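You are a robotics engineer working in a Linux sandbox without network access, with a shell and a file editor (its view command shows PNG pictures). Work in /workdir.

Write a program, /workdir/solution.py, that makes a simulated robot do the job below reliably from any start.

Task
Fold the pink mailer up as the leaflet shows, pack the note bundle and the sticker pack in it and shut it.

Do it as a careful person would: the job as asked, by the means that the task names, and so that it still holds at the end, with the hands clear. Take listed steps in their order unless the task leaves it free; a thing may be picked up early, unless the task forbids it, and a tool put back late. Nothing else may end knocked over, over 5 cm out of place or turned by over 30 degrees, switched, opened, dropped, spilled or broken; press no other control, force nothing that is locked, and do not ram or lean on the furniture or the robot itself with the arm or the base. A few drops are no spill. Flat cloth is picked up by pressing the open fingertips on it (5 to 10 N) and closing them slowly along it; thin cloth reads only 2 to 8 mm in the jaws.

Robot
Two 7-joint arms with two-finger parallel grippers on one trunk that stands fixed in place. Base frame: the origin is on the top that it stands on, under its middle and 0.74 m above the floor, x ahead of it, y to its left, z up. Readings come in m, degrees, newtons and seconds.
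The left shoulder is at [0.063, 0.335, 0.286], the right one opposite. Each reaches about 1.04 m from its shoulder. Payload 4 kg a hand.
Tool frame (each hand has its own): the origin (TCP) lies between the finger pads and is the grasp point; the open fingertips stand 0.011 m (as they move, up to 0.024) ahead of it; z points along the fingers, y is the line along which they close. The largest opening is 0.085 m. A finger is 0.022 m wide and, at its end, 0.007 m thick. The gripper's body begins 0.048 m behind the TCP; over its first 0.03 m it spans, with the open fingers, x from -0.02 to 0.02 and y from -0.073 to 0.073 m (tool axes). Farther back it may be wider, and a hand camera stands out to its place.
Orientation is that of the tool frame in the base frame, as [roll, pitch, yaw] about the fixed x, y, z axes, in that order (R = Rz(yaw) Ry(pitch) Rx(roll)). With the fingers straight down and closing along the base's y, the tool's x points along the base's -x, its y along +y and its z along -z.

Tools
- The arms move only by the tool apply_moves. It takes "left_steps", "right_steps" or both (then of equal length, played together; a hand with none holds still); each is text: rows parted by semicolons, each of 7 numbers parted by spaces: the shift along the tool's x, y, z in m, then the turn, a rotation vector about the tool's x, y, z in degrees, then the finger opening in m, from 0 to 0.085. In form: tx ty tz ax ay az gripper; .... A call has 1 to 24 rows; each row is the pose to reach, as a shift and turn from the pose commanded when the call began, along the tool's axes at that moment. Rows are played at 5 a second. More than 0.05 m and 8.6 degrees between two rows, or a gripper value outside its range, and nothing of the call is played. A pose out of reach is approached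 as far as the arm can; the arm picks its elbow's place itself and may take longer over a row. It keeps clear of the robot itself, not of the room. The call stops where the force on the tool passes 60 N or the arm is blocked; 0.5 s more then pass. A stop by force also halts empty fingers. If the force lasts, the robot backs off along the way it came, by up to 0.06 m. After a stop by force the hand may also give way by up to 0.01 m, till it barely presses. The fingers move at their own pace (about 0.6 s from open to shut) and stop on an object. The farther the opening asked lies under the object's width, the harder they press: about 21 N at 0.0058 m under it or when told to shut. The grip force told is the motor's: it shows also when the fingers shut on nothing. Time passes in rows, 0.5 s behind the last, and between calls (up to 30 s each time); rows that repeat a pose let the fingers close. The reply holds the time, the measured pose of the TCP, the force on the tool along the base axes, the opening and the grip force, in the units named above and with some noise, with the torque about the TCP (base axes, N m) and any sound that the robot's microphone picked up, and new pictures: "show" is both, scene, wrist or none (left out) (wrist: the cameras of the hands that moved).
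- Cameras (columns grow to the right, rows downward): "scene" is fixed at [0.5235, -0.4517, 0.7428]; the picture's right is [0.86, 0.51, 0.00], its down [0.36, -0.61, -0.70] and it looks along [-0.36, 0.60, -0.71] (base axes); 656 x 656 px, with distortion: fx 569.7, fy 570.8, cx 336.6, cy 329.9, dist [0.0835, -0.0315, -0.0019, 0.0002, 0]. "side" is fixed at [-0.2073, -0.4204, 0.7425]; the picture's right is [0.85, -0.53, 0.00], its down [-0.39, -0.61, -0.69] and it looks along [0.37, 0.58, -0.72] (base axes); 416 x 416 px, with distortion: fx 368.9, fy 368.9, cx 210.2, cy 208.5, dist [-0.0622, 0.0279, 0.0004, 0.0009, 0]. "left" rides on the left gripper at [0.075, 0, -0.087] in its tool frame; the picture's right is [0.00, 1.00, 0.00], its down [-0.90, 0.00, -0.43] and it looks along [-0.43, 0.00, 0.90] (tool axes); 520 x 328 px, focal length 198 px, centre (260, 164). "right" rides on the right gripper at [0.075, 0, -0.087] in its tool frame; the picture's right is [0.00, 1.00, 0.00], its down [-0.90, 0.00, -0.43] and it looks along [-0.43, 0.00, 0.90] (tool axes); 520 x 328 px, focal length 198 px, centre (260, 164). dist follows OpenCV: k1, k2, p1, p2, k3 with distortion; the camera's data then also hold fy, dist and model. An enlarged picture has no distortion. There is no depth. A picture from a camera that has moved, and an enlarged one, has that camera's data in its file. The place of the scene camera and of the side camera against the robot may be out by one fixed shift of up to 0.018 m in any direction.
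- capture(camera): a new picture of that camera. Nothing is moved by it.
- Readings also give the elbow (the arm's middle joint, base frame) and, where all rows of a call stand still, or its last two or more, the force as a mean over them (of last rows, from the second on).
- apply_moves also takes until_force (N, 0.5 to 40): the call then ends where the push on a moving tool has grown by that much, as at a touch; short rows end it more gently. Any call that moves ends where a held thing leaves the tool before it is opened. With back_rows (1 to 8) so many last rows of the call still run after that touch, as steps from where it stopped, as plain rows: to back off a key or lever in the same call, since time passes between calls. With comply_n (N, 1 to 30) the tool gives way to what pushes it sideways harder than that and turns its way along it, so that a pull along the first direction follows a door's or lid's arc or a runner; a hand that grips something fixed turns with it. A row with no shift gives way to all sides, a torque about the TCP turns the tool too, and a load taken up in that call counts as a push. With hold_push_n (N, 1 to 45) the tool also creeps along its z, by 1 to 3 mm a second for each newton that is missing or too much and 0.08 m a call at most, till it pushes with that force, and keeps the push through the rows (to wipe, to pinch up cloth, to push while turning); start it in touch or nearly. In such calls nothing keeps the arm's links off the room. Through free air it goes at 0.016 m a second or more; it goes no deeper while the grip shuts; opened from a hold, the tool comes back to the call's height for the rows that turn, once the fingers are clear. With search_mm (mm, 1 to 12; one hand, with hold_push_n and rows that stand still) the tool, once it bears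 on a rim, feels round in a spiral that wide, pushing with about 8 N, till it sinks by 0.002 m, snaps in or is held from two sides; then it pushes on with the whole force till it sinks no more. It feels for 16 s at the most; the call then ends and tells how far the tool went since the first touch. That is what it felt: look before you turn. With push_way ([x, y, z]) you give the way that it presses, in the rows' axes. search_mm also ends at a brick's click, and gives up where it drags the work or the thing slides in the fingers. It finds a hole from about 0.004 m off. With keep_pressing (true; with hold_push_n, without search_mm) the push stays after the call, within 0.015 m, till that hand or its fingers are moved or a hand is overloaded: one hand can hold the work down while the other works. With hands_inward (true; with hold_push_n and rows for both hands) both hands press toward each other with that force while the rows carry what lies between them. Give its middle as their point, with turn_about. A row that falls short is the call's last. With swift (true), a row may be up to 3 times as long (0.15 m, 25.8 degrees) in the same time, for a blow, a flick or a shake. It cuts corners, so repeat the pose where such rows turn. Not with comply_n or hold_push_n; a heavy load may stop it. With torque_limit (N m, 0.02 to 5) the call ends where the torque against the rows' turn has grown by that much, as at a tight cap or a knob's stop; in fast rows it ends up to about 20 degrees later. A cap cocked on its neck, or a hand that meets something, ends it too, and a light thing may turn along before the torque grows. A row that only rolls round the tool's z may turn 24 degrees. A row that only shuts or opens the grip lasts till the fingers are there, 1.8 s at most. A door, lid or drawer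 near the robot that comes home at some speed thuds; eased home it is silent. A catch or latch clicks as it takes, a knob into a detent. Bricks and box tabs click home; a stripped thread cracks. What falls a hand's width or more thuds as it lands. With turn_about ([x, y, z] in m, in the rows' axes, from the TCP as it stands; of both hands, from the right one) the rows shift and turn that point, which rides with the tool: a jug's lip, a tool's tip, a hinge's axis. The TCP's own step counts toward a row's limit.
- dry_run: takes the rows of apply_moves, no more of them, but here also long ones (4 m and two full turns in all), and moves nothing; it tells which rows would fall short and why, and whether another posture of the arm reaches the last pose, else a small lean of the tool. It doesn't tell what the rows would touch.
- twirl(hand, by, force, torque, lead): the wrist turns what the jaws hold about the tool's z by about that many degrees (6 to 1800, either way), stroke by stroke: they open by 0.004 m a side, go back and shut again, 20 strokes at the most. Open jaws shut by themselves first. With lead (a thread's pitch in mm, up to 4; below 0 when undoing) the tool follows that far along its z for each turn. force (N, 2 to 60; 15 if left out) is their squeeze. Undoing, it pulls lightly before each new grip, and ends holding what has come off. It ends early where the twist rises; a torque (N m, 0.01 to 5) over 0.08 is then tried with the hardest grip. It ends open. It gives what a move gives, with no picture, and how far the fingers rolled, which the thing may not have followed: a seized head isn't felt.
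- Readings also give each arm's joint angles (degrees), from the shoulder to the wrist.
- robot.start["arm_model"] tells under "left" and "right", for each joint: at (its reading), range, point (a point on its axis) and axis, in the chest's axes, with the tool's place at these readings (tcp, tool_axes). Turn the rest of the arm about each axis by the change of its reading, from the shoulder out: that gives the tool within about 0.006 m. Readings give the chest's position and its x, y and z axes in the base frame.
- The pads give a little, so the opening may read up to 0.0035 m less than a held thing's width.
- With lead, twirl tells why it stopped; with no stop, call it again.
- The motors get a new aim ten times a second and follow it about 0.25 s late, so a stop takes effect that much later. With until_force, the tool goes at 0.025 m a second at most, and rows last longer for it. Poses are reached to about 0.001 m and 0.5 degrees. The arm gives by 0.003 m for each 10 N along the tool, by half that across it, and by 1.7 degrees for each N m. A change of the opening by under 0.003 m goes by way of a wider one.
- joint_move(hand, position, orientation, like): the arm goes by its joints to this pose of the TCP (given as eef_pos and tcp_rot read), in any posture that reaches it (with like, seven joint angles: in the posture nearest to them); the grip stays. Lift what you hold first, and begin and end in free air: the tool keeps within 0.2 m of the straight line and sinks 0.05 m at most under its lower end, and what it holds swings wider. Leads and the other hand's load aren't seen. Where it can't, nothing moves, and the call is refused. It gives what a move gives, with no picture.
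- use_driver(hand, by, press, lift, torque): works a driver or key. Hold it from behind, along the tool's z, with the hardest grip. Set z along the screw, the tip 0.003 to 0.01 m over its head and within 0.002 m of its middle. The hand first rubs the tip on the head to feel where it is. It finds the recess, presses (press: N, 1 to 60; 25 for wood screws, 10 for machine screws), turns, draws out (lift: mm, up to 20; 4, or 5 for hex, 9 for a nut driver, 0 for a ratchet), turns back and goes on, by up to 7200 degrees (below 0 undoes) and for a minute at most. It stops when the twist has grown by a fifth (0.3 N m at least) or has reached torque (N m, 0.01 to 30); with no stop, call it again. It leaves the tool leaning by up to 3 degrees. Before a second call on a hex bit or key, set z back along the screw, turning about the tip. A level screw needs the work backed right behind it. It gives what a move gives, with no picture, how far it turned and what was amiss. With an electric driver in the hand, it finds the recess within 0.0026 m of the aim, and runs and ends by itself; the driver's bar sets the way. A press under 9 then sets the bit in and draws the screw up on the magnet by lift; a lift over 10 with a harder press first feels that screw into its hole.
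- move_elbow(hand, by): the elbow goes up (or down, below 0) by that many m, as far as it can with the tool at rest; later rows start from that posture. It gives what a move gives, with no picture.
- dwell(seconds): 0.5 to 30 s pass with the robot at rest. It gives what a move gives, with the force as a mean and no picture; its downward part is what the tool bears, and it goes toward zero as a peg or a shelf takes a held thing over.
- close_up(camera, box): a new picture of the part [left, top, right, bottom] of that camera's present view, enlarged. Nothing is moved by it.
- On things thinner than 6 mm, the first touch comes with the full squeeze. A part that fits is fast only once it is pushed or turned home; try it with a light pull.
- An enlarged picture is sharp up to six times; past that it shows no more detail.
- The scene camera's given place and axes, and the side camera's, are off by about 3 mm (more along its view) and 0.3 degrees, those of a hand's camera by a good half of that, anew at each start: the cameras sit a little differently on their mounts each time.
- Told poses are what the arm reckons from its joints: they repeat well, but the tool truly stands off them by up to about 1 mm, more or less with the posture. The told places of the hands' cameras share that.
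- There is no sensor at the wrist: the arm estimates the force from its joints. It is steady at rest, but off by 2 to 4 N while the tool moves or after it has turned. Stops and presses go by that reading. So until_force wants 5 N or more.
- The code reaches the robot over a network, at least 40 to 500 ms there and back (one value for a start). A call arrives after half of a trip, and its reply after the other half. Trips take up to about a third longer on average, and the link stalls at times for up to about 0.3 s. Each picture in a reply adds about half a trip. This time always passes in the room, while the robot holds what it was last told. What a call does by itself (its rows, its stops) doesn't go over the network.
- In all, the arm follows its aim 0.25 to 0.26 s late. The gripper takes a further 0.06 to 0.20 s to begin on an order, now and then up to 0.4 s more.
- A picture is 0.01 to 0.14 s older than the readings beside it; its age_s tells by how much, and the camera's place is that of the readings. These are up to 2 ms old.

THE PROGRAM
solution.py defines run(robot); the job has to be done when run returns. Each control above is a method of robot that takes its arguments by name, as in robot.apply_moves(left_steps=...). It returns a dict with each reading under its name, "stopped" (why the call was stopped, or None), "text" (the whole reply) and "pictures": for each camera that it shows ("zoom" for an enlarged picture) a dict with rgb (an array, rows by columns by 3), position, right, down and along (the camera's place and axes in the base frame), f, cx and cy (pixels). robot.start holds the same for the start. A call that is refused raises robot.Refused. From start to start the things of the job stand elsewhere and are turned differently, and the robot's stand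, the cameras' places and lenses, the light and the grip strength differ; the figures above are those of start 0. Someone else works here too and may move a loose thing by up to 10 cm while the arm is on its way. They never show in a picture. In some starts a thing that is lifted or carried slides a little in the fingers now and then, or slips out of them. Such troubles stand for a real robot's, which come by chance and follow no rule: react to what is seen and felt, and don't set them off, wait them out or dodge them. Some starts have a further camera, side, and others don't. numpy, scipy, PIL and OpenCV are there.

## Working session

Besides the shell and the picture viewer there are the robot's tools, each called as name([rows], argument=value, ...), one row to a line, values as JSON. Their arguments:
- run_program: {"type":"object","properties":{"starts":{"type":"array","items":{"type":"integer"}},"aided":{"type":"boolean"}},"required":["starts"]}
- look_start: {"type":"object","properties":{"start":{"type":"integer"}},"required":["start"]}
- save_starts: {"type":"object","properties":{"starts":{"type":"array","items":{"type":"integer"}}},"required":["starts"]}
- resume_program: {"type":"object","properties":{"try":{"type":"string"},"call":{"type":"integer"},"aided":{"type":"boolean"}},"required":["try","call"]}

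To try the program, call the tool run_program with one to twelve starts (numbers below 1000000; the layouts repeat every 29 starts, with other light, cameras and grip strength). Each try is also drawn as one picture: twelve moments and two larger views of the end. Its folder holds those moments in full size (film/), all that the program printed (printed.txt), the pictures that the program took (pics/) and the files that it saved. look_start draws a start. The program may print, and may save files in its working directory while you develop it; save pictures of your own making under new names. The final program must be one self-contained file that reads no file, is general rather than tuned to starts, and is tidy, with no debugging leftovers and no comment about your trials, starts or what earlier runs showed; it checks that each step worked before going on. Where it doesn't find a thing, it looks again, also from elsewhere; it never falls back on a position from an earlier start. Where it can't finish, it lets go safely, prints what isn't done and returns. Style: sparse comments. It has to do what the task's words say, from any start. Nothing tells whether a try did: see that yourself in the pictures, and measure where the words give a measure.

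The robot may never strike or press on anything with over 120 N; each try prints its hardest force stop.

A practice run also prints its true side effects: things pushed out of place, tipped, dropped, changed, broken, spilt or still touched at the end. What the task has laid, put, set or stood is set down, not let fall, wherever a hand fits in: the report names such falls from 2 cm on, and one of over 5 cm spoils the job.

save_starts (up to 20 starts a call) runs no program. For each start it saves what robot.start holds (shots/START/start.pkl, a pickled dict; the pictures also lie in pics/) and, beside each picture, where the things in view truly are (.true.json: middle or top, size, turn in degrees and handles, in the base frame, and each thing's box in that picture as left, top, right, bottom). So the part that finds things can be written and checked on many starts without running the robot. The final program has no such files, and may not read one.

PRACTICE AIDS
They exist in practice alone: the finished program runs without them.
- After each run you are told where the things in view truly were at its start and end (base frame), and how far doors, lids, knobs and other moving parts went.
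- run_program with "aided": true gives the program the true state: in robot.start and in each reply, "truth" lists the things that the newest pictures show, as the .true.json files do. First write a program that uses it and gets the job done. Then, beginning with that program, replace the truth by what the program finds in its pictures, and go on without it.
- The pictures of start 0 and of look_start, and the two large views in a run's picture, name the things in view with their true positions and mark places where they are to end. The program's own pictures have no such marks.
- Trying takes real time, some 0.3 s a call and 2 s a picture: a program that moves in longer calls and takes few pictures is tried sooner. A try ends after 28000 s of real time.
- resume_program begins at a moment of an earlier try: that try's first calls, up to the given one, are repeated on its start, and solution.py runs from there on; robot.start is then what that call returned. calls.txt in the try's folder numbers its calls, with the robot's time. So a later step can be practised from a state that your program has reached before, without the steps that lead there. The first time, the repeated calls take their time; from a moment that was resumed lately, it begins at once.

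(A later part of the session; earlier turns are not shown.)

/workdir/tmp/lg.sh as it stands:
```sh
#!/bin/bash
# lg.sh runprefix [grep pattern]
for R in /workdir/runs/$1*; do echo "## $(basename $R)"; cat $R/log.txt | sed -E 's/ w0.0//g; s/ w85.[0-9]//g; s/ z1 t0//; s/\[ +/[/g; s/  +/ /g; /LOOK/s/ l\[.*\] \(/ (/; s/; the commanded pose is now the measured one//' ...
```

```bash
cd /workdir && cat src/40_arms.py src/60_paths.py src/65_choose.py
```

```text
# ---------------------------------------------------------------- moving the arms

def mirrored(x, y, z, azimuth):
    return {hand: TABLE.pose((x, y * s, z), azimuth * s, width=85) for hand, s in SIGN.items()}


REST = mirrored(280, 150, 210, 90)
AWAY = mirrored(330, 320, 240, 60)
FAR = mirrored(270, 520, 260, 40)
SURVEY = [mirrored(310, 190, 300, 10), mirrored(310, 190, 300, 110)]
LOAD = chain((-0.03, 0, 0.01), (0.03, 0, 0.01), 0.024, 4)


def blend(a, b, f):
    turn = Rotation.from_matrix(a.R.T @ b.R).as_rotvec()
    return Pose(a.p + f * (b.p - a.p), a.R @ Rotation.from_rotvec(f * turn).as_matrix(),
                a.width + f * (b.width - a.width))


def rows_between(a, b, step=0.045):
    turn = np.degrees(np.arccos(np.clip((np.trace(a.R.T @ b.R) - 1) / 2, -1, 1)))
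    return max(np.linalg.norm(b.p - a.p) / step, turn / 8.2)


def swing(hand, a, b, roll, height, bulge, straight):
    """Rows that lift the fingertips to a height, go straight or round the shoulder and come down on b."""
    ends = []
    for pose, joint in ((a, roll), (b, posture(hand, b)[1])):
        azimuth, lean = azimuth_and_lean(pose.R)
        w = pose.p - WRIST * pose.R[:, 2] - SHOULDER[hand]
        unwound = heading(w) - SIGN[hand] * joint
        ends.append([heading(w), np.hypot(*w[:2]), max(height, pose.tip[2]), unwound + wrap(azimuth - unwound),
                     *lean, pose.width, 180 * len(ends)])
    way = [a]
    for bearing, radius, level, azimuth, lx, ly, width, phase in np.linspace(*ends, 25):
        R = upright(azimuth, (lx, ly))
        wrist = SHOULDER[hand] + (radius + bulge * sin(phase)) * np.array([cos(bearing), sin(bearing), 0])
        pose = Pose(a.p + (b.p - a.p) * phase / 180 + X * bulge * sin(phase) if straight else wrist + WRIST * R[:, 2], R, width)
        way.append(pose.shifted(Z * (level - pose.tip[2])))
    way.append(b)
    cost = np.cumsum([0] + [rows_between(p, q) + 1e-9 for p, q in zip(way, way[1:])])
    marks = np.interp(np.linspace(0, cost[-1], int(cost[-1] * 1.02) + 2)[1:], cost, np.arange(len(way)))
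    return [blend(way[int(m)], way[min(int(m) + 1, len(way) - 1)], m % 1) for m in marks]


def lack_of_room(gaps):
    """By how much a way comes nearer to something than 2 cm, or than its own ends are."""
    return np.clip(min(gaps[0], gaps[-1]) - 0.002, -0.008, 0.02) - min(gaps)


class Arms:
    def __init__(self, robot):
        self.robot = robot
        self.reading = robot.start
        self.aim = {hand: self.measured(hand) for hand in HANDS}
        self.laden = None
        self.anchored = set()
        self.clicks = 0

    def measured(self, hand):
        R = Rotation.from_euler('xyz', self.reading[hand + '_tcp_rot'], degrees=True).as_matrix()
        return Pose(np.array(self.reading[hand + '_eef_pos']), R, float(np.clip(self.reading[hand + '_width'], 0, 0.085)))

    def force(self, hand):
        return np.array(self.reading[hand + '_wrist_force'])

    def resync(self, hands):
        for hand in hands:
            self.aim[hand] = self.measured(hand)._replace(width=self.aim[hand].width)

    def _play(self, rows, **options):
        for hand, poses in rows.items():
            p, R, _ = self.aim[hand]
            options[hand + '_steps'] = '; '.join(' '.join('%.5f' % v for v in (
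                *R.T @ (pose.p - p), *Rotation.from_matrix(R.T @ pose.R).as_rotvec(degrees=True),
                np.clip(pose.width, 0, 0.085))) for pose in poses)
        try:
            self.reading = self.robot.apply_moves(**options)
        except self.robot.Refused as refusal:
            raise Trouble('a move was refused: %s' % refusal)
        stop = self.reading['stopped']
        done = len(next(iter(rows.values())))
        if stop:
            told = re.search(r'in row (\d+)', self.reading['text'])
            done = min(done, int(told.group(1))) if told else done
        for hand, poses in rows.items():
            self.aim[hand] = poses[done - 1]
        self.anchored -= set(rows)
        if stop:
            self.resync(set(HANDS) - self.anchored)
        self.clicks += self.reading['text'].partition('heard:')[2].partition('\n')[0].count('click')
        return done, stop

    def _rows(self, paths, step):
        rows = {hand: [self.aim[hand]] for hand in paths}
        for i in range(max(map(len, paths.values()))):
            legs = {hand: (rows[hand][-1], path[min(i, len(path) - 1)]) for hand, path in paths.items()}
            count = max(int(rows_between(a, b, step * MM) - 1e-6) + 1 for a, b in legs.values())
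            for hand, (a, b) in legs.items():
                rows[hand] += [blend(a, b, (k + 1) / count) for k in range(count)]
        return {hand: poses[1:] for hand, poses in rows.items()}

    def move(self, paths, step=45, hold=0, **options):
        """Lead the hands through their poses in step with each other, by step mm a row; tells whether a touch ended it."""
        rows = self._rows({hand: [path] if isinstance(path, Pose) else path for hand, path in paths.items()}, step)
        rows = {hand: poses + poses[-1:] * hold for hand, poses in rows.items()}
        stops = 0
        while any(rows.values()):
            still = {hand: [pose] for hand, pose in self.aim.items() if hand not in self.anchored}
            done, stop = self._play({hand: poses[:24] for hand, poses in rows.items()}, **options)
            if stop and 'left the tool' in str(stop) and stops < 8 and not self.laden:
                # Card that springs off a pad stops the call and slackens both hands.
                stops += 1
                rows = self._rows({**still, **{hand: poses[done - 1:] for hand, poses in rows.items()}}, step)
            elif stop and 'until_force' in options:
                return True
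            elif stop:
                raise Trouble('a move was stopped: %s' % stop)
            elif 'out of reach' in self.reading['text']:
                self.resync(rows)
                raise OutOfReach('a hand fell short of its place')
            else:
                rows = {hand: poses[done:] for hand, poses in rows.items()}
        return False

    def grip(self, widths, hold=1):
        self.move({hand: self.aim[hand].opened(mm) for hand, mm in widths.items()}, hold=hold)

    def wait(self, seconds):
        self.reading = self.robot.dwell(seconds=seconds)

    def anchor(self, hand, newtons):
        """Keep a hand pressing down till it is next moved, also when the other one is stopped."""
        aim = self.aim[hand]
        self._play({hand: [aim] * 3}, hold_push_n=newtons, push_way=(aim.R.T @ -Z).tolist(), keep_pressing=True)
        self.anchored = {hand}

    def route(self, hand, start, goal, obstacles, floor, laden=False):
        """The first swing that keeps clear, or else the clearest one, with its lack of room."""
        roll = self.reading[hand + '_joint angles'][6] if start is self.aim[hand] else posture(hand, start)[1]
        routes = []
        laden = laden or hand == self.laden
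        load = LOAD if laden else LOAD[:0]
        for height, bulge in product((0.0, 0.07, 0.12, 0.18, 0.25), (0, 0.05, 0.1, 0.15) if laden else (0, 0.1)):
            rows = swing(hand, start, goal, roll, max(height, floor), bulge, laden)
            balls = [np.vstack([moving_balls(hand, pose), carried(load, pose)]) for pose in [start] + rows]
            balls = [b for ends in zip(balls, balls[1:]) for b in np.linspace(*ends, 4, endpoint=False)] + balls[-1:]
            lack = max(lack_of_room([gap(b, group) for b in balls]) for group in obstacles)
            routes.append((max(lack, -MM * min(posture(hand, pose)[2] for pose in rows), 0), rows))
            if routes[-1][0] == 0:
                break
        return min(routes, key=lambda route: route[0])

    def _plans(self, goals, obstacles, floor):
        """Ways to the goals, each with its lack of room: together, in turn, or with one hand stepping aside first."""
        def in_turn(*legs):
            at, lack, moves = dict(self.aim), 0.0, []
            for hand, goal in legs:
                other = arm_balls(OTHER[hand], at[OTHER[hand]])
                route = self.route(hand, at[hand], goal, obstacles + [other], floor)
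                at[hand], lack = goal, max(lack, route[0])
                moves.append({hand: route[1]})
            return lack, moves

        if len(goals) == 2:
            lacks, ways = zip(*(self.route(hand, self.aim[hand], goals[hand], obstacles, floor) for hand in HANDS))
            spare = [max(map(len, ways)) - len(way) for way in ways]
            for waits in ((0, 0), spare, (spare[0] + 6, 0), (0, spare[1] + 6)):
                left, right = ([self.aim[hand]] * (wait + 1) + way for hand, wait, way in zip(HANDS, waits, ways))
                gaps = [gap(arm_balls('left', left[min(i, len(left) - 1)]), arm_balls('right', right[min(i, len(right) - 1)]))
                        for i in range(max(len(left), len(right)))]
                yield max(*lacks, lack_of_room(gaps)), [{'left': left[1:], 'right': right[1:]}]
        for order in permutations(goals.items()):
            yield in_turn(*order)
        ends = {**self.aim, **goals}
        for hand in HANDS:
            yield in_turn((hand, AWAY[hand]), (OTHER[hand], ends[OTHER[hand]]), (hand, ends[hand]))
        for out, back in product(permutations(AWAY.items()), permutations(ends.items())):
            yield in_turn(*out, *back)

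    def travel(self, goals, obstacles, floor):
        self.resync(goals)
        best = (np.inf, [])
        for plan in self._plans(goals, [FIXTURES] + obstacles, floor):
            best = min(best, plan, key=lambda p: p[0] + 0.001 * len(p[1]))
            if best[0] <= 0.003:
                break
        if best[0] > 0.008:
            raise OutOfReach('there is no clear way for the hands')
        for paths in best[1]:
            self.move(paths)
        self.resync(goals)


# ---------------------------------------------------------------- finger paths

FRONT_SPOT = Frame(0.185, 0.07, -31)
BACK_SPOT = Frame(0.196, 0.07, -15)
WORK_SPOT = Frame(0.225, 0.0, 90)
FLAT_LANE = [Frame(0.115, -0.02, -75), Frame(0.13, 0.02, -52), Frame(0.205, 0.055, 0), Frame(0.21, 0.02, 60)]
RAISED_LANE = [Frame(0.2, 0.085, 25), Frame(0.25, 0.07, 62)]
PAD = 11
WALL_REST = 90
RAISED = 58


def nudge(frame, outward, across, away, z, lean=0, sideways=0):
    """Shut fingers whose inner tip edge stands so far away along outward, leaning outward and sideways."""
    out = np.array(outward, float)
    side = np.abs(out[::-1])
    tip = out * (away + PAD * cos(lean)) + side * across
    return frame.pose((*tip, z - PAD * sin(lean) + 6.5 * abs(sin(sideways))), heading(out), out * lean + side * sideways)


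def edge_lift(finger, hinge, length, top=50):
    """Press on the cut edge of a flat panel and carry it up by friction; then drop back under the raised edge."""
    edge, radius = hinge + length, length - 8
    lift = [finger(edge + 5, -1.5)] + [finger(hinge + radius, -1.5)] * 3
    lift += [finger(hinge + radius * cos(a), radius * sin(a) - 1) for a in (5, *range(10, top + 1, 10))]
    return finger(edge + 7, 12), lift, [finger(edge + 5, 40), finger(edge + 5, 1.5), finger(edge - 4, 1.5)]


def front_wall_paths(frame, across, sideways):
    def finger(away, z, lean=0):
        return nudge(frame, (0, -1), across, away, z, lean, sideways)

    def at(a):
        radius = np.interp(a, (28, 68), (50, 42))
        return finger(56 + radius * cos(a), radius * sin(a), min(30, a / 3))

    fold = [at(a) for a in range(28, 149, 10)]
    return (*edge_lift(finger, 56, 56.3), fold, [at(a) for a in (145, 130, 115, 105, 97, 90, 80, 70)] + [finger(85, 75, 20)])


def back_wall_paths(frame):
    """Raising the lid by its end gives the back wall enough of a set for the finger to get behind it."""
    def finger(away, z, lean=0):
        return nudge(frame, (0, 1), 0, away, z, lean, 10 + lean / 5)

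    def at(a, radius=42):
        return finger(57 + radius * cos(a), radius * sin(a), 35)

    ready, lift, under = edge_lift(finger, 222.4, 50)
    scoop = [finger(262, 12, 10), finger(256, 28, 22), finger(240, 55, 35)]
    scoop += [at(a, np.interp(a, (30, 40, 100), (160, 153, 165))) for a in range(30, 101, 10)]
    # Back down along the same arc, or the hand would catch on the flap's edge.
    behind = [at(a, 165) for a in range(85, 9, -15)]
    fold = [at(a) for a in range(40, 141, 10)] + [finger(20, 19.5, 30)]
    return ready, lift, under + scoop, behind + fold, [at(a) for a in (138, 125, 110, 95, 80)] + [at(32, 86), at(28, 128)]


def front_ear_paths(frame, side):
    def finger(x, y):
        return frame.pose((side * x, -y, 9), -90, (side * 20, -12))

    fold = [finger(*v) for v in ((124, 64), (122, 48), (115, 33), (105, 23), (93, 17), (80, 14), (67, 15), (58, 19), (50, 27))]
    return finger(122, 92), fold, [finger(x, 25) for x in (65, 100)] + [finger(125, 10)]


def back_ear_paths(frame, side):
    """The hand leans out of the way of the lid's wing and meets the ear low down, so that the wall stays up."""
    def finger(x, y, outward, forward):
        return frame.pose((side * x, y, 3.6 + PAD * sin(outward) + 6.5 * sin(forward)), 90 - side * 90,
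                          (side * outward, -forward))

    behind = [finger(*v) for v in ((150, 20, 22, 22), (160, 60, 25, 33), (158, 100, 25, 38), (134, 100, 25, 37))]
    fold = [finger(*v) for v in ((134, 80, 25, 33), (134, 62, 25, 31), (131, 48, 24, 29), (124, 36, 22, 26), (114, 27, 19, 23),
                                 (104, 21, 15, 21), (94, 18, 12, 20), (80, 17, 11, 18), (66, 20, 11, 17), (57, 26, 11, 15),
                                 (52, 33, 11, 15))]
    return behind, fold, [finger(x, 25, 11, 15) for x in (80, 102)] + [finger(125, 20, 11, 15)]


def squaring_path(frame, side):
    """Dab both ears in; then stroke down their sloping top edges, which draws the back and front walls upright."""
    dabs = [(118, -22, 70), (118, -22, 30), (84, -22, 30), (102, -22, 30), (116, 20, 30), (84, 24, 30), (102, 24, 30), (102, 30, 68)]
    strokes = [(86, y, z) for y, z in ((30, 68), (30, 57.5), (-2, 38.5), (-2, 60), (-30, 70), (-30, 59.5), (2, 40.5), (2, 75))]
    return [frame.pose((side * x, y, z), 90 - side * 90, (0, -12)) for x, y, z in dabs + strokes]


def astride(frame, side, x, z, width, lean=0, bow=46):
    """Fingers across a side wall, the outer one's lowest corner at x, z; the wrist leans outward and bows forward."""
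    R = rot(Y, side * lean) @ upright(-90, (0, -bow))
    tip = (side * (x - width / 2 * cos(lean)), 23, z + width / 2 * sin(lean)) - PAD * R[:, 0]
    return frame.pose(tip, *azimuth_and_lean(R), width)


def side_wall_paths(frame, side):
    """The leading fingertip rolls the inner wall up and over; the other one comes down outside the outer wall.

    That one must keep the wall just short of upright: leaning in, it turns the ears under the inner wall, which jams.
    """
    def finger(away, z):
        return nudge(frame, (side, 0), 0, away, z, 0, -16)

    def rolling(outer, slope, reach, lean=20, width=0):
        x = 85.7 + 61.9 * cos(outer) + reach * cos(slope) + 7.3 * sin(slope)
        z = 0.8 + 61.9 * sin(outer) + reach * sin(slope) - 7.3 * cos(slope)
        x, z = x + 6 * cos(lean) - 6.5 * sin(lean), max(z - 2 - 6 * sin(lean) - 6.5 * cos(lean), 4)
        return astride(frame, side, x + width * cos(lean), z - width * sin(lean), width, lean, 25)

    ready, lift, under = edge_lift(finger, 146, 55.7, 60)
    roll = [rolling(*v) for v in ((6, 42, 47), (15, 62, 42), (30, 90, 41), (42, 115, 41, 26, 16), (54, 137, 40, 32, 36),
                                  (68, 157, 36, 36, 50))]
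    over = [astride(frame, side, *v) for v in ((99, 44, 40, 32, 25), (94, 45, 32, 27, 25), (88.5, 47, 32, 24, 25),
                                               (88, 47, 32, 10, 25), (88, 45, 32), (88, 24, 32), (90, 20, 24), (90, 16, 16))]
    return ready, lift, [under[0], rolling(0, 25, 78), rolling(0, 13, 71), rolling(0, 25, 50)], roll, over


def latch_paths(frame, side):
    """Astride the double wall and bowing far forward, the hand bears on its top with the palm; tried in a few ways."""
    presses = [[astride(frame, side, x, z, width) for z in (14, -6)] for x, width in ((87.2, 7), (85.3, 3.8), (88.5, 7), (85, 7))]
    return presses, [astride(frame, side, 90.5, z, 14) for z in (21, 72)]


def base_hold(frame, side):
    return frame.pose((-side * 48, -3, THICK), 90 + side * 90, (-side * 10, -9))


def ear_hold_path(frame, side):
    """A fingertip on the far back ear keeps the back wall upright, so that the near ear lies low under the fold."""
    return [frame.pose((-side * x, y, z), 90 + side * 90, (-side * 6, -12))
            for x, y, z in ((52, -3, 70), (84, 32, 70), (84, 32, 57), (84, 18, 47))]


def glide(a, b, lane):
    """Frames from a to b, by way of those in the lane whose turn lies between theirs."""
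    vias = [frame for frame in lane if min(a.yaw, b.yaw) + 8 < frame.yaw < max(a.yaw, b.yaw) - 8]
    stops = [a, *sorted(vias, key=lambda frame: abs(frame.yaw - a.yaw)), b]
    return [Frame(*v) for p, q in zip(stops, stops[1:]) for v in np.linspace(p, q, 6, endpoint=False)] + [b]


def peg(hand, frame, play=0):
    """Shut fingers that stand on the table in an inside corner of the flat blank, leaning over it to spare the elbow."""
    x, y, least = {'left': (-86 - play, 229 + play, 4), 'right': (112 + 1.7 * play, 118 + play / 2, 11)}[hand]
    for lean in range(least, 36):
        pose = frame.pose((x, y, PAD * sin(lean) - 2.4), 90 - 90 * SIGN[hand], (SIGN[hand] * lean, 0))
        if np.linalg.norm(pose.backed(WRIST / MM).p - SHOULDER[hand]) > 0.27:
            break
    return pose


class Grasp(NamedTuple):
    hand: str
    width: float
    pick: Pose
    put: Pose
    wait: Pose


def item_grip(place, width, along, across, floor=0):
    """Fingers at two sides of an item, with the wrist leaning along and across them."""
    z = floor + 3 + PAD * abs(sin(along)) + max(1.5, width / 2 * abs(sin(across)))
    return place.pose((0, 0, z), 0, (along, across), width)


def wing_grip(frame, side, gape, wing, width, lean=None):
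    """Fingers astride a wing from above; gape is the lid's angle from shut."""
    R, t = placements({'back': WALL_REST, 'lid': 180 - WALL_REST - gape, ('wing', side): wing})['wing', side]
    tip = on_panel((R, t), (side * (77.5 + 29), 112.9 + 71)) + Y * max(0, gape - 82) / 4
    return frame.pose(tip, 90 - side * (90 + wing), (0, gape - 90 if lean is None else lean), width)


def rim_hold(frame):
    return frame.pose((92, 0, 58), 0, (6, -12))


def lid_fingers(frame, front_tip, width):
    return frame.pose((-25, *(front_tip + width / 2 * np.array([cos(10), sin(10)]))), 180, (0, -10), width)


def on_flap(frame, gape, flap, reach, width):
    """Open fingers over the lid, the front one so far down the flap's outer face."""
    slope = gape - flap
    clear = 0.8 + 6.5 * max(0, sin(slope + 10))
    return lid_fingers(frame, (56 - 109.5 * cos(gape) - reach * cos(slope) + clear * sin(slope),
                               57.7 + 109.5 * sin(gape) + reach * sin(slope) + clear * cos(slope)), width)


def lid_paths(frame):
    return [on_flap(frame, gape, 0, -14, 70) for gape in (60, 52, 45)], [on_flap(frame, gape, 0, -14, 70) for gape in (35, 24, 12, 1)]


def flap_crease_paths(frame, edge_z):
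    """A push on the flap's free edge buckles the lid at the flap's crease."""
    def finger(away, z):
        return nudge(frame, (0, -1), -10, away, z, 0, -14)

    z = edge_z - 13
    return finger(116, 75), [finger(108, z), finger(88, z), finger(68, max(z / 2 + 30, 60)), finger(46, 60)], [finger(75, 62), finger(105, 75)]


def tuck_paths(frame, gape, flap):
    """The front fingertip folds the flap under; the rear one brings the lid down and then strokes it shut."""
    fold = [on_flap(frame, *v) for v in ((gape, flap, 34, 70), (gape / 2 + 15, 78, 33, 64), (31, 96, 30, 56),
                                         (30, 115, 26, 50), (24, 114, 25, 50), (18, 108, 23, 50))]
    return fold, [lid_fingers(frame, tip, 56) for tip in ((-72, 59), (-88, 50), (-90, 47))]


# ---------------------------------------------------------------- choosing hands and places

def best_of(choices):
    choices = list(choices)
    if not choices:
        raise Trouble('no hand has room for it')
    return max(choices, key=lambda choice: choice[0])


def choose_front_wall(frame):
    """The hand that lifts the front wall, the other one's hold on the base, and the lifting paths."""
    wall = np.vstack([card_balls(frame, {'front': a}, ['front']) for a in (110, 125, 142, 160)])
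    pushes = []
    for hand, across, sideways in product(HANDS, (-25, 25, -55, 55), (0, -10, 10, -20, 20)):
        paths = front_wall_paths(frame, across, sideways)
        key = [paths[0], *paths[3][::3]]
        pushes.append((comfort(hand, key) - abs(sideways) / 50 - abs(across) / 200 - 3 * sprawl(key), hand, across, paths, key))
    best = (-np.inf,)
    for merit, hand, across, paths, key in sorted(pushes, key=lambda push: -push[0]):
        pusher = np.vstack([arm_balls(hand, pose) for pose in key])
        for x, azimuth, lx, ly in product((0.3, 1), range(0, 360, 30), (0, -15, 15), (0, 10)):
            cost = np.hypot(lx, ly) / 100
            if merit + 1 - cost > best[0]:
                hold = frame.pose((x * across, 24, THICK), azimuth, (lx, ly))
                balls = arm_balls(OTHER[hand], hold)
                ease = min(comfort(OTHER[hand], [hold]), gap(balls, pusher) / 0.03, gap(balls, wall) / 0.008)
                cost += 5 * max(0, SIGN[hand] * (hold.backed(200).p[1] - paths[0].backed(200).p[1]))
                best = best_of([best, (merit + ease - cost, hand, hold, paths)])
    return best[1:]


def choose_carry(frames):
    """The hand that leads the blank through these frames by its front wall, and its path."""
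    grips = []
    for hand, x, azimuth, lean in product(HANDS, (-30, 30, -60, 60), (0, 180), (0, -12, 12, -24, 24)):
        path = [frame.pose((x, -56.8, 26), azimuth, (lean, 0)) for frame in frames]
        grips.append((comfort(hand, [path[0].opened(36)] + path[::2]) - abs(lean) / 100 - abs(x) / 500, hand, path))
    return best_of(grips)[1:]


def sweep(frame, angles):
    """Balls that cover the table wherever the blank and the fingers have yet to pass."""
    balls = []
    fingers = [WORK_SPOT.at([(side * x, y, 10) for side in (1, -1) for x, y in ((215, 0), (160, 100), (125, -90))])]
    if angles.get('front', 0) < RAISED:
        fingers.append((frame if frame.yaw > -40 else FRONT_SPOT).at([(x, -130, 10) for x in (-55, 0, 55)]))
    if angles.get('back', 0) < RAISED:
        fingers.append(BACK_SPOT.at([(0, 285, 10)]))
        balls, frame = [card_balls(at, {})[::2] for at in glide(frame, BACK_SPOT, FLAT_LANE)], BACK_SPOT
    balls += [card_balls(at, {'back': 90, 'front': 90})[::2] for at in glide(frame, WORK_SPOT, RAISED_LANE)]
    return np.vstack(balls + [np.c_[points, np.full(len(points), 0.018)] for points in fingers])


def grasps(name, place, turns, targets, around):
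    """Ways to move an item, best first; the hand may be turned against it by any of turns.

    A target is a place, the lean across it, its floor's height, what stands around it and a cost.
    """
    def ease(hand, pose, near):
        opened = pose.opened(pose.width / MM + 24)
        return min(comfort(hand, [opened, opened.backed(50)]), gap(hand_balls(opened), near) / 0.012,
                   gap(arm_balls(hand, pose), waiting[hand][-1][1]) / 0.03) - 3 * sprawl([opened])

    waiting = {hand: [(spot[OTHER[hand]], arm_balls(OTHER[hand], spot[OTHER[hand]])) for spot in (AWAY, FAR)] for hand in HANDS}
    ways = []
    for hand, along, turn in product(HANDS, (0, 12, -12, 21, -21, 30, -30), turns):
        width = ITEMS[name][turn % 180 == 0]
        picks = [(item_grip(place.within(0, 0, turn), width, along, across), abs(across) / 25) for across in (0, -5, 5, -9, 9)]
        merit, pick = best_of((ease(hand, pose, around) - cost - abs(along) / 100, pose) for pose, cost in picks)
        best = (-1.0,)
        for target, across, floor, near, cost in targets if merit > -1 and width < 65 else ():
            if 1 - cost > best[0]:
                put = item_grip(target.within(0, 0, turn % 180), width, along, across, floor)
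                best = best_of([best, (ease(hand, put, near) - cost - rows_between(pick, put, 1) / 200, put)])
        if len(best) > 1:
            ways.append((merit + best[0] + min(merit, best[0]) - width / 100, hand, width, pick, best[1]))
    for _, hand, width, pick, put in sorted(ways, key=lambda way: -way[0]):
        arm = np.vstack([arm_balls(hand, pose) for pose in (pick.raised(50), put.raised(50))])
        yield Grasp(hand, width, pick, put, best_of((min(gap(arm, balls), 0.05), pose) for pose, balls in waiting[hand])[1])
```

```bash
cd /workdir && W=190 tmp/lg.sh 061_start66 'SEE|==' | tail -16; W=190 tmp/lg.sh 061_start70 'SEE|==|over|scoop|lift' | sed -n 1,32p
```

```text
== tuck in the flap t608
275 SEE (209 -3 95) [0.7 0.7 0. ] 0.77 
284 SEE (209 -3 94) [-0.3 0.2 0.5] 0.82 *flap=58(60) *lid=59(58) 
292 SEE (210 -3 94) [-0.3 3. 0.7] 0.76 *flap=93(84) *lid=87(94) 
== tuck in the flap t648
296 SEE (210 -3 95) [0.8 1.3 -0. ] 0.74 flap=93(84) front=96(86) 
306 SEE (210 -4 95) [-0.6 2.1 0.2] 0.77 *flap=93(84) *lid=88(94) front=99(86) 
== tuck in the flap t671
310 SEE (210 -4 95) [0.5 1.1 0.1] 0.77 flap=93(84) front=98(86) 
320 SEE (210 -4 94) [-0.1 3.8 0.7] 0.75 *flap=93(84) *lid=86(95) front=99(86) 
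== tuck in the flap t694
324 SEE (210 -4 94) [0.5 1.2 0.2] 0.75 flap=93(84) lid=87(95) front=98(86) 
334 SEE (210 -5 94) [-0.5 3.2 0.6] 0.77 *flap=93(84) *lid=87(95) front=99(86) 
== tuck in the flap t718
338 SEE (210 -5 94) [0.6 1. 0.3] 0.84 flap=93(84) front=97(86) 
348 SEE (211 -5 94) [-0.1 3.2 0.8] 0.77 *flap=92(84) *lid=87(95) front=97(86) 
## 061_start70
== find the flat mailer t0
5 SEE (189 -17 66) [0.9 1.9 0.1] 0.99 n[0 -1 0] s[2 -1 0]
== move the sticker pack out of the way t11
9 SEE (189 -17 67) [0.6 0.7 0. ] 0.97 n[0 -1 0] s[1 0 0]
20 SEE (189 -17 66) [0.7 1.9 0. ] 0.98 n[0 -1 0] s[1 -1 0]
== raise the front wall t44
25 SEE (189 -17 67) [0.6 1.3 0. ] 0.97 
31 lift t66 l[27 26 2] F[4 6 36] r[26 -105 42] F[0 -14 14] (189 -17 66.5) front=48
34 over t87 l[27 26 2] F[3 5 36] r[26 -29 18] F[0 -4 3] (189 -17 66.5) front=148 fe-=-26 fe+=-26
38 SEE (189 -17 66) [0.7 2.2 0.1] 0.98 
== bring the back wall within reach t101
42 SEE (189 -17 66) [2.5 2.3 0.1] 0.96 
50 SEE (196 70 -15) [-1.9 1.6 0.2] 0.94 
== raise the back wall t123
54 SEE (196 70 -15) [-1.1 0.8 0.1] 0.96 
61 lift t138 l[-2 270 32] F[-2 2 1] r[-3 -18 4] F[2 -8 36] (193 62 -15.3) front=88 fe-=-12 fe+=-12
63 scoop t148 l[-1 47 157] F[-6 2 1] r[-3 -17 4] F[0 -5 36] (193 62 -15.2) front=88 fe-=-12 fe+=-12
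67 over t173 l[-2 39 15] F[-6 0 1] r[-3 -17 4] F[0 -5 36] (193 62 -15.2) front=88 fe-=-12 fe+=-12
71 SEE (193 62 -15) [-2. 1.6 0.1] 0.96 *lid=2(0) *flap=-4(0) 
== raise the back wall t184
75 SEE (193 62 -15) [-1.3 0.7 0. ] 0.96 
82 lift t200 l[-3 271 36] F[-4 15 10] r[-2 -21 4] F[2 -7 38] (192 57 -15.3) front=88 fe-=-12 fe+=-12 flap=43
84 scoop t210 l[-1 43 157] F[-4 3 0] r[-2 -21 4] F[1 -7 38] (192 58 -15.3) back=92 front=88 fe-=-12 lid=10 fe+=-12 flap=19
88 over t235 l[-1 36 17] F[-5 4 10] r[-2 -21 4] F[1 -7 36] (192 58 -15.4) back=144 front=88 be-=-12 fe-=-12 lid=-48 be+=-12 fe+=-12
92 SEE (192 58 -15) [-2. 1.4 0.2] 0.84 *lid=-22(-24) *flap=18(18) 
== bring the mailer between the hands t246
97 SEE (192 58 -15) [-3.5 0.9 0.1] 0.86 
105 SEE (226 2 90) [1.2 1. 0.1] 0.96 
== fold in the left ears t277
109 SEE (226 2 90) [2.1 1. 0.2] 0.91 
122 SEE (226 1 90) [1.2 1.4 0.1] 0.87 
```

```bash
cd /workdir && cat tmp/vd.py tmp/v8.py tmp/v5.py tmp/v2.py; ls runs/061_start69 | head -30
```

```text
# dataset helpers for offline vision
exec(open('/workdir/tmp/fake.py').read())
np.set_printoptions(precision=2,suppress=True,linewidth=200)
def rec(f):
    r=pickle.load(open(f,'rb'))
    for c in r['pics'].values(): c['rgb']=cv2.imdecode(c['rgb'],1)
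    r['hands']={h:Pose(*v) for h,v in r['hands'].items()}; return r
def recs(run): return [rec(f) for f in sorted(glob.glob(f'/workdir/runs/{run}/look*.pkl'))]
RUNS=sorted({f.split('/')[-2] for f in glob.glob('/workdir/runs/*/look001.pkl')})
def shot(n):
    r=Fake(n); T=things(n); F=lambda t:(*t['centre'][:2],t['yaw'])
    return dict(pics={k:v for k,v in r.start['pictures'].items() if k!='side'},hands=r.pose,tframe=F(T['pink mailer']),tangles={},titems={k:F(T[k]) for k in ITEMS if k in T})
def short(k): return k if isinstance(k,str) else ''.join(w[0] for w in k[0].split())+'-+'[k[1]>0]
def views_of(r,mounts=None):
    body=np.vstack([FIXTURES]+[arm_balls(h,r['hands'][h]) for h in HANDS])
    return [View(c,p,body,(mounts or {}).get(c,np.zeros(6))) for c,p in r['pics'].items()]
def err(f,t,sym=360):
    t=Frame(*t); return np.r_[t.local((f.x,f.y,0))[:2],(f.yaw-t.yaw+sym/2)%sym-sym/2]
def draw(r,v,faces,size=640,colour='pink',reach=3):
    p=r['pics'][v.camera]; im=p['rgb']
    if 'dist' in p: im=cv2.undistort(im,np.vstack([np.c_[np.diag(v.focal),v.centre],Z]),np.array(p['dist']))
    im=im[:,:,::-1].copy(); im[~v.clear]=im[~v.clear]*0.7+np.array([60,20,0])
    px,sc=v.project(np.vstack(faces)); q=px[sc>0].clip(0,v.shape[::-1]); c=(q.min(0)+q.max(0))/2; k=size/((q.max(0)-q.min(0)).max()+30)
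    out=cv2.warpAffine(im,np.c_[np.eye(2)*k,size/2-k*c],(size,size),flags=cv2.INTER_CUBIC)
    f,n,t=v.edges(faces,colour,reach); T=lambda a:tuple(np.round((a-c)*k+size/2).astype(int).tolist())
    for a in px[sc>0]: cv2.circle(out,T(a),1,(255,0,0),-1)
    for a in t: cv2.circle(out,T(a),1,(0,255,255),-1)
    return out
def calib(R):
    V=views_of(R[0])+views_of(R[1]); H=[v for v in V if v.camera!='scene']; m,f=find_mailer(H,{},range(-180,180,5)); f=fit_mailer(H,f,{},{},1)[0]; return calibrate(V,f)
# item finder on recorded views
exec(open('/workdir/tmp/vd.py').read())
n=0; E=[]
def go(tag,V,r):
    tall=[f[f[:,2]>0.019] for f in card_faces(Frame(*r['tframe']),r['tangles'])]
    for v in V: v.hide([f for f in tall if len(f)>2])
    for k in r['titems']:
        p=find_item(V,k); e=err(p,r['titems'][k],180) if p else None
        if not p or np.abs(e).max()>4: print(tag,k[0],p and e.round(),end=' | ')
        else: E.append(e)
for run in sys.argv[1:]:
    R=recs(run); K=Tracker(); V=views_of(R[0])+views_of(R[1]); K.discover(V); go(run[-2:]+'S',V,R[1])
    for i,r in enumerate(R):
        if i>1 and r['tangles']['lid']<30 and ('move_item' in r['tag'] or r['tag'].startswith('insp') and (i%8==3 or i>21)): go(run[-2:]+r['tag'][0]+str(i),views_of(r,K.mounts),r)
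print(len(E),np.std(E,0))
# replay the tracker on recorded looks (new-style records)
exec(open('/workdir/tmp/vd.py').read())
E=[]
for run in sys.argv[1:]:
    run,_,only=run.partition(':')
    for f in sorted(glob.glob(f'/workdir/runs/{run}/look*.pkl'))[2:]:
        if only and str(int(f[-7:-4])) not in only.split(','): continue
        r=rec(f); K=Tracker(); K.mounts=r['mounts']; K.frame=Frame(*r['frame']); K.angles=dict(r['angles']); K.before=dict(r['unsure']); K.locked=r['locked']; K.handled=r['handled']; K.packed=dict.fromkeys(r['packed']); K.items={k:Frame(*v) for k,v in r['items'].items()}
        t0=time.time(); V=views_of(r,K.mounts); T=r['tangles']; ok=K.track(V)
        sp=support(V,card_faces(K.frame,K.angles),'pink'); e=err(K.frame,r['tframe'])
        if r['tag'][0]=='i': E.append(e)
        A=' '.join('%s%s=%.0f(%.0f)'%('*'*(n in r['unsure']),short(n),K.angle(n),T[n]) for n in T if n[0]!='rim' and abs(K.angle(n)-T[n])>(20 if 'ear' in n[0] else 8) and (n in r['unsure'] or only))
        I=' '.join(k[0]+('' if k in K.packed or k in K.items and np.abs(err(K.items[k],r['titems'][k],180)).max()<5 else str(err(K.items[k],r['titems'][k],180).round()) if k in K.items else 'LOST') for k in ITEMS)
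        if only or A or np.abs(e).max()>3 or sp<0.7 or not ok or '[' in I or 'LOST' in I: print(run[-2:],r['call'],r['tag'][0],'' if ok else 'UNSEEN',e.round(1),'%.2f'%sp,A,I,'%.0fs'%(time.time()-t0))
print(np.mean(E,0),np.std(E,0))
# v2.py run:call[lrs] ...  overlays of the true model
exec(open('/workdir/tmp/vd.py').read())
o=[]
for a in sys.argv[1:]:
    run,c,cams=re.match(r'(.*):(\d+)([lrs]+)',a).groups(); r=rec(f'/workdir/runs/{run}/look{int(c):03d}.pkl'); V=views_of(r,r['mounts'])
    for k in cams: o.append(draw(r,V['lrs'.index(k)],card_faces(Frame(*r.get('tframe',r['frame'])),r.get('tangles',r['angles'])),size=500,reach=5))
while len(o)%3: o.append(o[0]*0)
cv2.imwrite('m.png',np.vstack([np.hstack(o[i:i+3]) for i in range(0,len(o),3)]))
calls.txt
film
film.png
log.txt
look001.pkl
look005.pkl
look010.pkl
look015.pkl
look019.pkl
look024.pkl
look028.pkl
look033.pkl
look037.pkl
look042.pkl
look046.pkl
look051.pkl
pics
printed.txt
solution.py
```

```bash
cd /workdir && for r in runs/05[89]* runs/06*; do echo $r; grep -A4 '== raise the back' $r/log.txt | grep -E 'SEE|pinned|lift' | sed -E 's/ w0.0//g; s/ z1 t0//; s/\[ +/[/g; s/  +/ /g' | cut -c1-140; done 2>/dev/null | head -70
```

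```text
runs/058_start66
94 SEE (197 69 -15) [-1.2 -1.2 -0. ] 0.92 
99 pinned t218 l[-1 290 13] F[-3 1 -1] r[-2 -28 5] F[5 -6 28] (197 69 -15.0) front=81
101 lift t224 l[-1 270 37] F[-1 20 16] r[-3 -28 4] F[6 -10 34] (197 67 -15.4) front=81 flap=46
runs/058_start67
56 SEE (195 70 -15) [0.6 1.3 -0. ] 0.94 
61 pinned t133 l[-1 291 12] F[0 -4 2] r[0 -26 5] F[5 -4 27] (195 70 -15.2) front=83
63 lift t139 l[1 270 37] F[-2 17 14] r[-1 -26 5] F[5 -9 36] (194 69 -15.6) front=83 flap=46
runs/058_start68
54 SEE (196 70 -15) [-2.1 -0.5 -0.1] 0.97 
59 pinned t130 l[-2 290 13] F[0 -1 -2] r[-4 -27 4] F[1 -3 26] (196 70 -15.1) front=83 fe-=-11 fe+=-11
61 lift t135 l[-2 269 38] F[-2 17 14] r[-4 -27 4] F[2 -7 37] (195 68 -15.6) front=83 fe-=-11 fe+=-11 flap=47
runs/058_start71
73 SEE (196 70 -15) [0.2 -0.5 0.1] 0.96 
78 pinned t162 l[-2 290 13] F[-1 -1 1] r[1 -26 12] F[3 0 46] (196 70 -14.9) front=90
81 SEE (192 67 -15) [-0.4 -0.9 0.2] 0.95 
85 SEE (192 67 -15) [0.6 -0.7 0.2] 0.96 
90 pinned t177 l[-1 289 13] F[-2 -1 3] r[0 -28 5] F[3 -3 29] (192 67 -15.0) front=81
92 lift t183 l[0 270 37] F[-3 20 19] r[0 -27 5] F[5 -7 36] (191 64 -15.4) front=81 flap=45
runs/059_start68
runs/060_start68
runs/061_start66
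95 SEE (197 68 -15) [-1.3 -0.8 -0.2] 0.91 
100 pinned t214 l[-1 296 13] F[0 1 0] r[-2 -22 4] F[4 -4 26] (195 64 -15.1) front=85
102 lift t220 l[0 271 35] F[-3 16 13] r[-2 -22 4] F[5 -5 38] (195 63 -15.1) front=85 flap=43
runs/061_start67
56 SEE (196 70 -15) [0.5 1.1 0. ] 0.96 
61 pinned t132 l[1 299 13] F[1 -2 1] r[1 -18 5] F[4 -4 30] (193 63 -15.3) front=87 fe-=-6 fe+=-6
63 lift t138 l[1 272 34] F[-4 8 8] r[1 -18 5] F[5 -6 35] (193 63 -15.3) front=87 fe-=-6 fe+=-6 flap=41
runs/061_start69
runs/061_start70
54 SEE (196 70 -15) [-1.1 0.8 0.1] 0.96 
59 pinned t132 l[-2 301 13] F[-3 -1 2] r[-3 -18 5] F[0 -7 26] (193 62 -15.2) front=88 fe-=-12 fe+=-12
61 lift t138 l[-2 270 32] F[-2 2 1] r[-3 -18 4] F[2 -8 36] (193 62 -15.3) front=88 fe-=-12 fe+=-12
75 SEE (193 62 -15) [-1.3 0.7 0. ] 0.96 
80 pinned t194 l[-3 297 14] F[-3 1 1] r[-2 -21 4] F[3 -7 25] (192 57 -15.3) front=88 fe-=-12 fe+=-12
82 lift t200 l[-3 271 36] F[-4 15 10] r[-2 -21 4] F[2 -7 38] (192 57 -15.3) front=88 fe-=-12 fe+=-12 flap=43
runs/061_start72
72 SEE (195 69 -15) [-0.7 1.2 0.1] 0.89 n[0 0 0] s[3 1 0]
77 pinned t162 l[-1 301 13] F[0 1 -1] r[1 -16 4] F[2 -4 26] (192 60 -14.9) front=87 fe-=-8 fe+=-8
79 lift t168 l[-1 273 34] F[-1 9 4] r[0 -16 4] F[1 -6 37] (192 60 -14.9) front=87 fe-=-8 fe+=-8 flap=40
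runs/061_start73
88 SEE (197 69 -15) [-1.1 -0.6 0.1] 0.96 
93 pinned t209 l[-2 299 13] F[1 2 -3] r[-1 -18 4] F[4 -4 28] (194 61 -15.3) front=88 fe-=-10 fe+=-10
95 lift t214 l[-2 272 35] F[0 13 4] r[-1 -18 4] F[4 -4 37] (194 61 -15.3) front=88 fe-=-10 fe+=-10 flap=41
```

```bash
cd /workdir && cat src/20_body.py; cat tmp/fake.py | head -60
```

```text
# ---------------------------------------------------------------- the robot's body

UPPER_ARM, FOREARM, WRIST = 0.4208, 0.3143, 0.3095
SHOULDER = {hand: np.array([0.06, 0.33 * SIGN[hand], 0.2857]) for hand in HANDS}
CAMERA_AT = np.array([0.075, 0.0, -0.087])
CAMERA_AXES = np.array([[0, 1, 0], [-0.902, 0, -0.431], [-0.431, 0, 0.902]]).T
HAND_BALLS = MM * np.array([
    [0, 20, -72, 22], [0, -20, -72, 22], [0, 0, -125, 42], [0, 0, -165, 46], [0, 0, -210, 46], [0, 0, -260, 48],
    [0, 0, -310, 60], [-40, 0, -95, 20], [-40, 0, -112, 20], [81, 0, -100, 23], [52, 0, -110, 14],
    [58, 27, -154, 25], [58, -27, -154, 25], [58, 0, -154, 25]])


def chain(a, b, radius, count):
    return np.c_[np.linspace(a, b, count), np.full(count, radius)]


POST = np.vstack([chain([0, 0, 0.02], [0, 0, 0.06], 0.052, 3), chain([0, 0, 0.12], [-0.16, 0, 0.6], 0.025, 16)]
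                 + [chain([-0.08, y, 0.108], [0.058, y, 0.108], 0.019, 8) for y in (-0.017, 0.017)])


def posture(hand, pose):
    """The elbow's place, the last joint's angle and the margin (degrees) left to the elbow's and wrist's limits."""
    w = pose.p - WRIST * pose.R[:, 2] - SHOULDER[hand]
    d = np.clip(np.linalg.norm(w), 0.15, UPPER_ARM + FOREARM - 0.001)
    n = unit(w)
    along = (UPPER_ARM ** 2 - FOREARM ** 2 + d * d) / (2 * d)
    elbow = along * n + np.sqrt(UPPER_ARM ** 2 - along ** 2) * unit(Z - n * n[2] + 1e-9)
    fore = unit(n * d - elbow)
    bend = np.degrees(np.arccos(fore @ elbow / UPPER_ARM))
    flex = np.degrees(np.arccos(np.clip(fore @ pose.R[:, 2], -1, 1)))
    roll = SIGN[hand] * -heading(pose.R.T @ fore)
    return elbow + SHOULDER[hand], roll, min(144 - bend, bend - 25, 115 - flex, flex - 12)


def carried(balls, pose):
    return np.c_[balls[:, :3] @ pose.R.T + pose.p, balls[:, 3]]


def hand_balls(pose):
    half, tip = pose.width / 2, tip_ahead(pose.width)
    pivot = np.array([0, half + 0.018, tip - 0.053, 0.015])
    knuckle = np.array([0, 0.046 + 0.2 * half, -0.062 - 0.35 * half, 0.019])
    finger = np.array([[0, half + 0.001, tip - 0.011, 0.011], [0, half + 0.002, tip - 0.029, 0.012],
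                       pivot, (pivot + knuckle) / 2, knuckle])
    return carried(np.vstack([finger, finger * [1, -1, 1, 1], HAND_BALLS]), pose)


def moving_balls(hand, pose):
    return np.vstack([hand_balls(pose), chain(pose.p - WRIST * pose.R[:, 2], posture(hand, pose)[0], 0.055, 7)])


def pedestal(hand):
    return chain(SHOULDER[hand] * [1, 1, 0], SHOULDER[hand], 0.062, 9)


def arm_balls(hand, pose):
    return np.vstack([moving_balls(hand, pose), chain(SHOULDER[hand], posture(hand, pose)[0], 0.065, 8)])


FIXTURES = np.vstack([POST, pedestal('left'), pedestal('right')])


def gap(a, b):
    if not len(a) or not len(b):
        return 1.0
    return float((cdist(a[:, :3], b[:, :3]) - a[:, 3:] - b[:, 3]).min())


def comfort(hand, path):
    """Above 0 where a hand can follow these poses clear of its limits and the robot; 1 is ample."""
    _, rolls, margins = zip(*(posture(hand, pose) for pose in path))
    rolls = np.degrees(np.unwrap(np.radians(rolls)))
    room = min(gap(hand_balls(pose), FIXTURES) for pose in path)
    return min(min(margins) / 8, (168 - np.abs(rolls).max()) / 25, (room - 0.004) / 0.025, 1.0)


def sprawl(path):
    """How far the hand strays low down beyond the cleared part of the table, where other things may stand."""
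    balls = np.vstack([hand_balls(pose) for pose in path])
    x, y, z, r = balls[balls[:, 2] - balls[:, 3] < 0.27].T
    return float(np.max([x + r - 0.40 - 0.3 * z, -0.07 - x + r, np.abs(y) + r - 0.39 - 2 * np.maximum(z - r - 0.13, 0)],
                        initial=0.0))


# kinematic stand-in for the robot, to check planning code offline
import glob,os,sys,pickle,json,time
os.chdir('/workdir/tmp')
for f in sorted(glob.glob('/workdir/src/[0-8]*.py')): exec(compile(open(f).read(),f,'exec'))
def things(n):
    T={}
    for f in glob.glob(f'/workdir/shots/{n}/pics/*.true.json'):
        for t in json.load(open(f))['things']: T[t['name']]=t
    return T
class Fake:
    class Refused(Exception): pass
    def __init__(s,n):
        s.start=pickle.load(open(f'/workdir/shots/{n}/start.pkl','rb')); s.t=0; s.pose=Arms(s).aim; s.reset()
    def reset(s): s.m=dict(margin=99,j7=0,fix=1,hands=1,sprawl=0,low=1)
    def apply_moves(s,**kw):
        rows={}
        for h in HANDS:
            if h+'_steps' in kw:
                p,R,_=s.pose[h]; A=np.array([[float(v) for v in r.split()] for r in kw[h+'_steps'].split(';')]); assert len(A)<=24
                rows[h]=[Pose(p+R@a[:3],R@Rotation.from_rotvec(a[3:6],degrees=True).as_matrix(),a[6]) for a in A]
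        for i in range(len(A)):
            for h in rows:
                assert rows_between(s.pose[h],rows[h][i],0.048)<1.04
                s.pose[h]=q=rows[h][i]; _,r,m=posture(h,q); M=s.m
                M['margin']=min(M['margin'],m); M['fix']=min(M['fix'],gap(hand_balls(q),FIXTURES)); M['sprawl']=max(M['sprawl'],sprawl([q]))
                if s.t>8: M['j7']=max(M['j7'],abs(r))
            s.m['hands']=min(s.m['hands'],gap(arm_balls('left',s.pose['left']),arm_balls('right',s.pose['right'])))
        s.t+=len(A)*0.2+0.7
        r=dict(stopped=None,text='',time_s=s.t)
        for h in HANDS:
            q=s.pose[h]; r.update({h+'_eef_pos':q.p,h+'_tcp_rot':Rotation.from_matrix(q.R).as_euler('xyz',degrees=True),h+'_width':q.width,h+'_wrist_force':[0,0,0],h+'_joint angles':[0]*6+[posture(h,q)[1]]})
        s.last=r; return r
    def dwell(s,seconds): return s.last
    def report(s,tag):
        M=s.m; o='%s t%.0f m%.0f j%.0f f%.0f h%.0f s%.0f |'%(tag,s.t,M['margin'],M['j7'],M['fix']*1e3,M['hands']*1e3,M['sprawl']*1e3); s.reset(); return o
def det(h,path):
    o=[]
    for p in path:
        e,r,m=posture(h,p); w=p.p-WRIST*p.R[:,2]; fore=unit(w-e); o.append((np.degrees(np.arccos(fore@unit(e-SHOULDER[h]))),np.degrees(np.arccos(fore@p.R[:,2])),abs(r),gap(hand_balls(p),FIXTURES)*1e3))
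    o=np.array(o); return 'bend<%.0f flex %.0f..%.0f roll<%.0f room %.0f'%(o[:,0].max(),o[:,1].min(),o[:,1].max(),o[:,2].max(),o[:,3].min())
```

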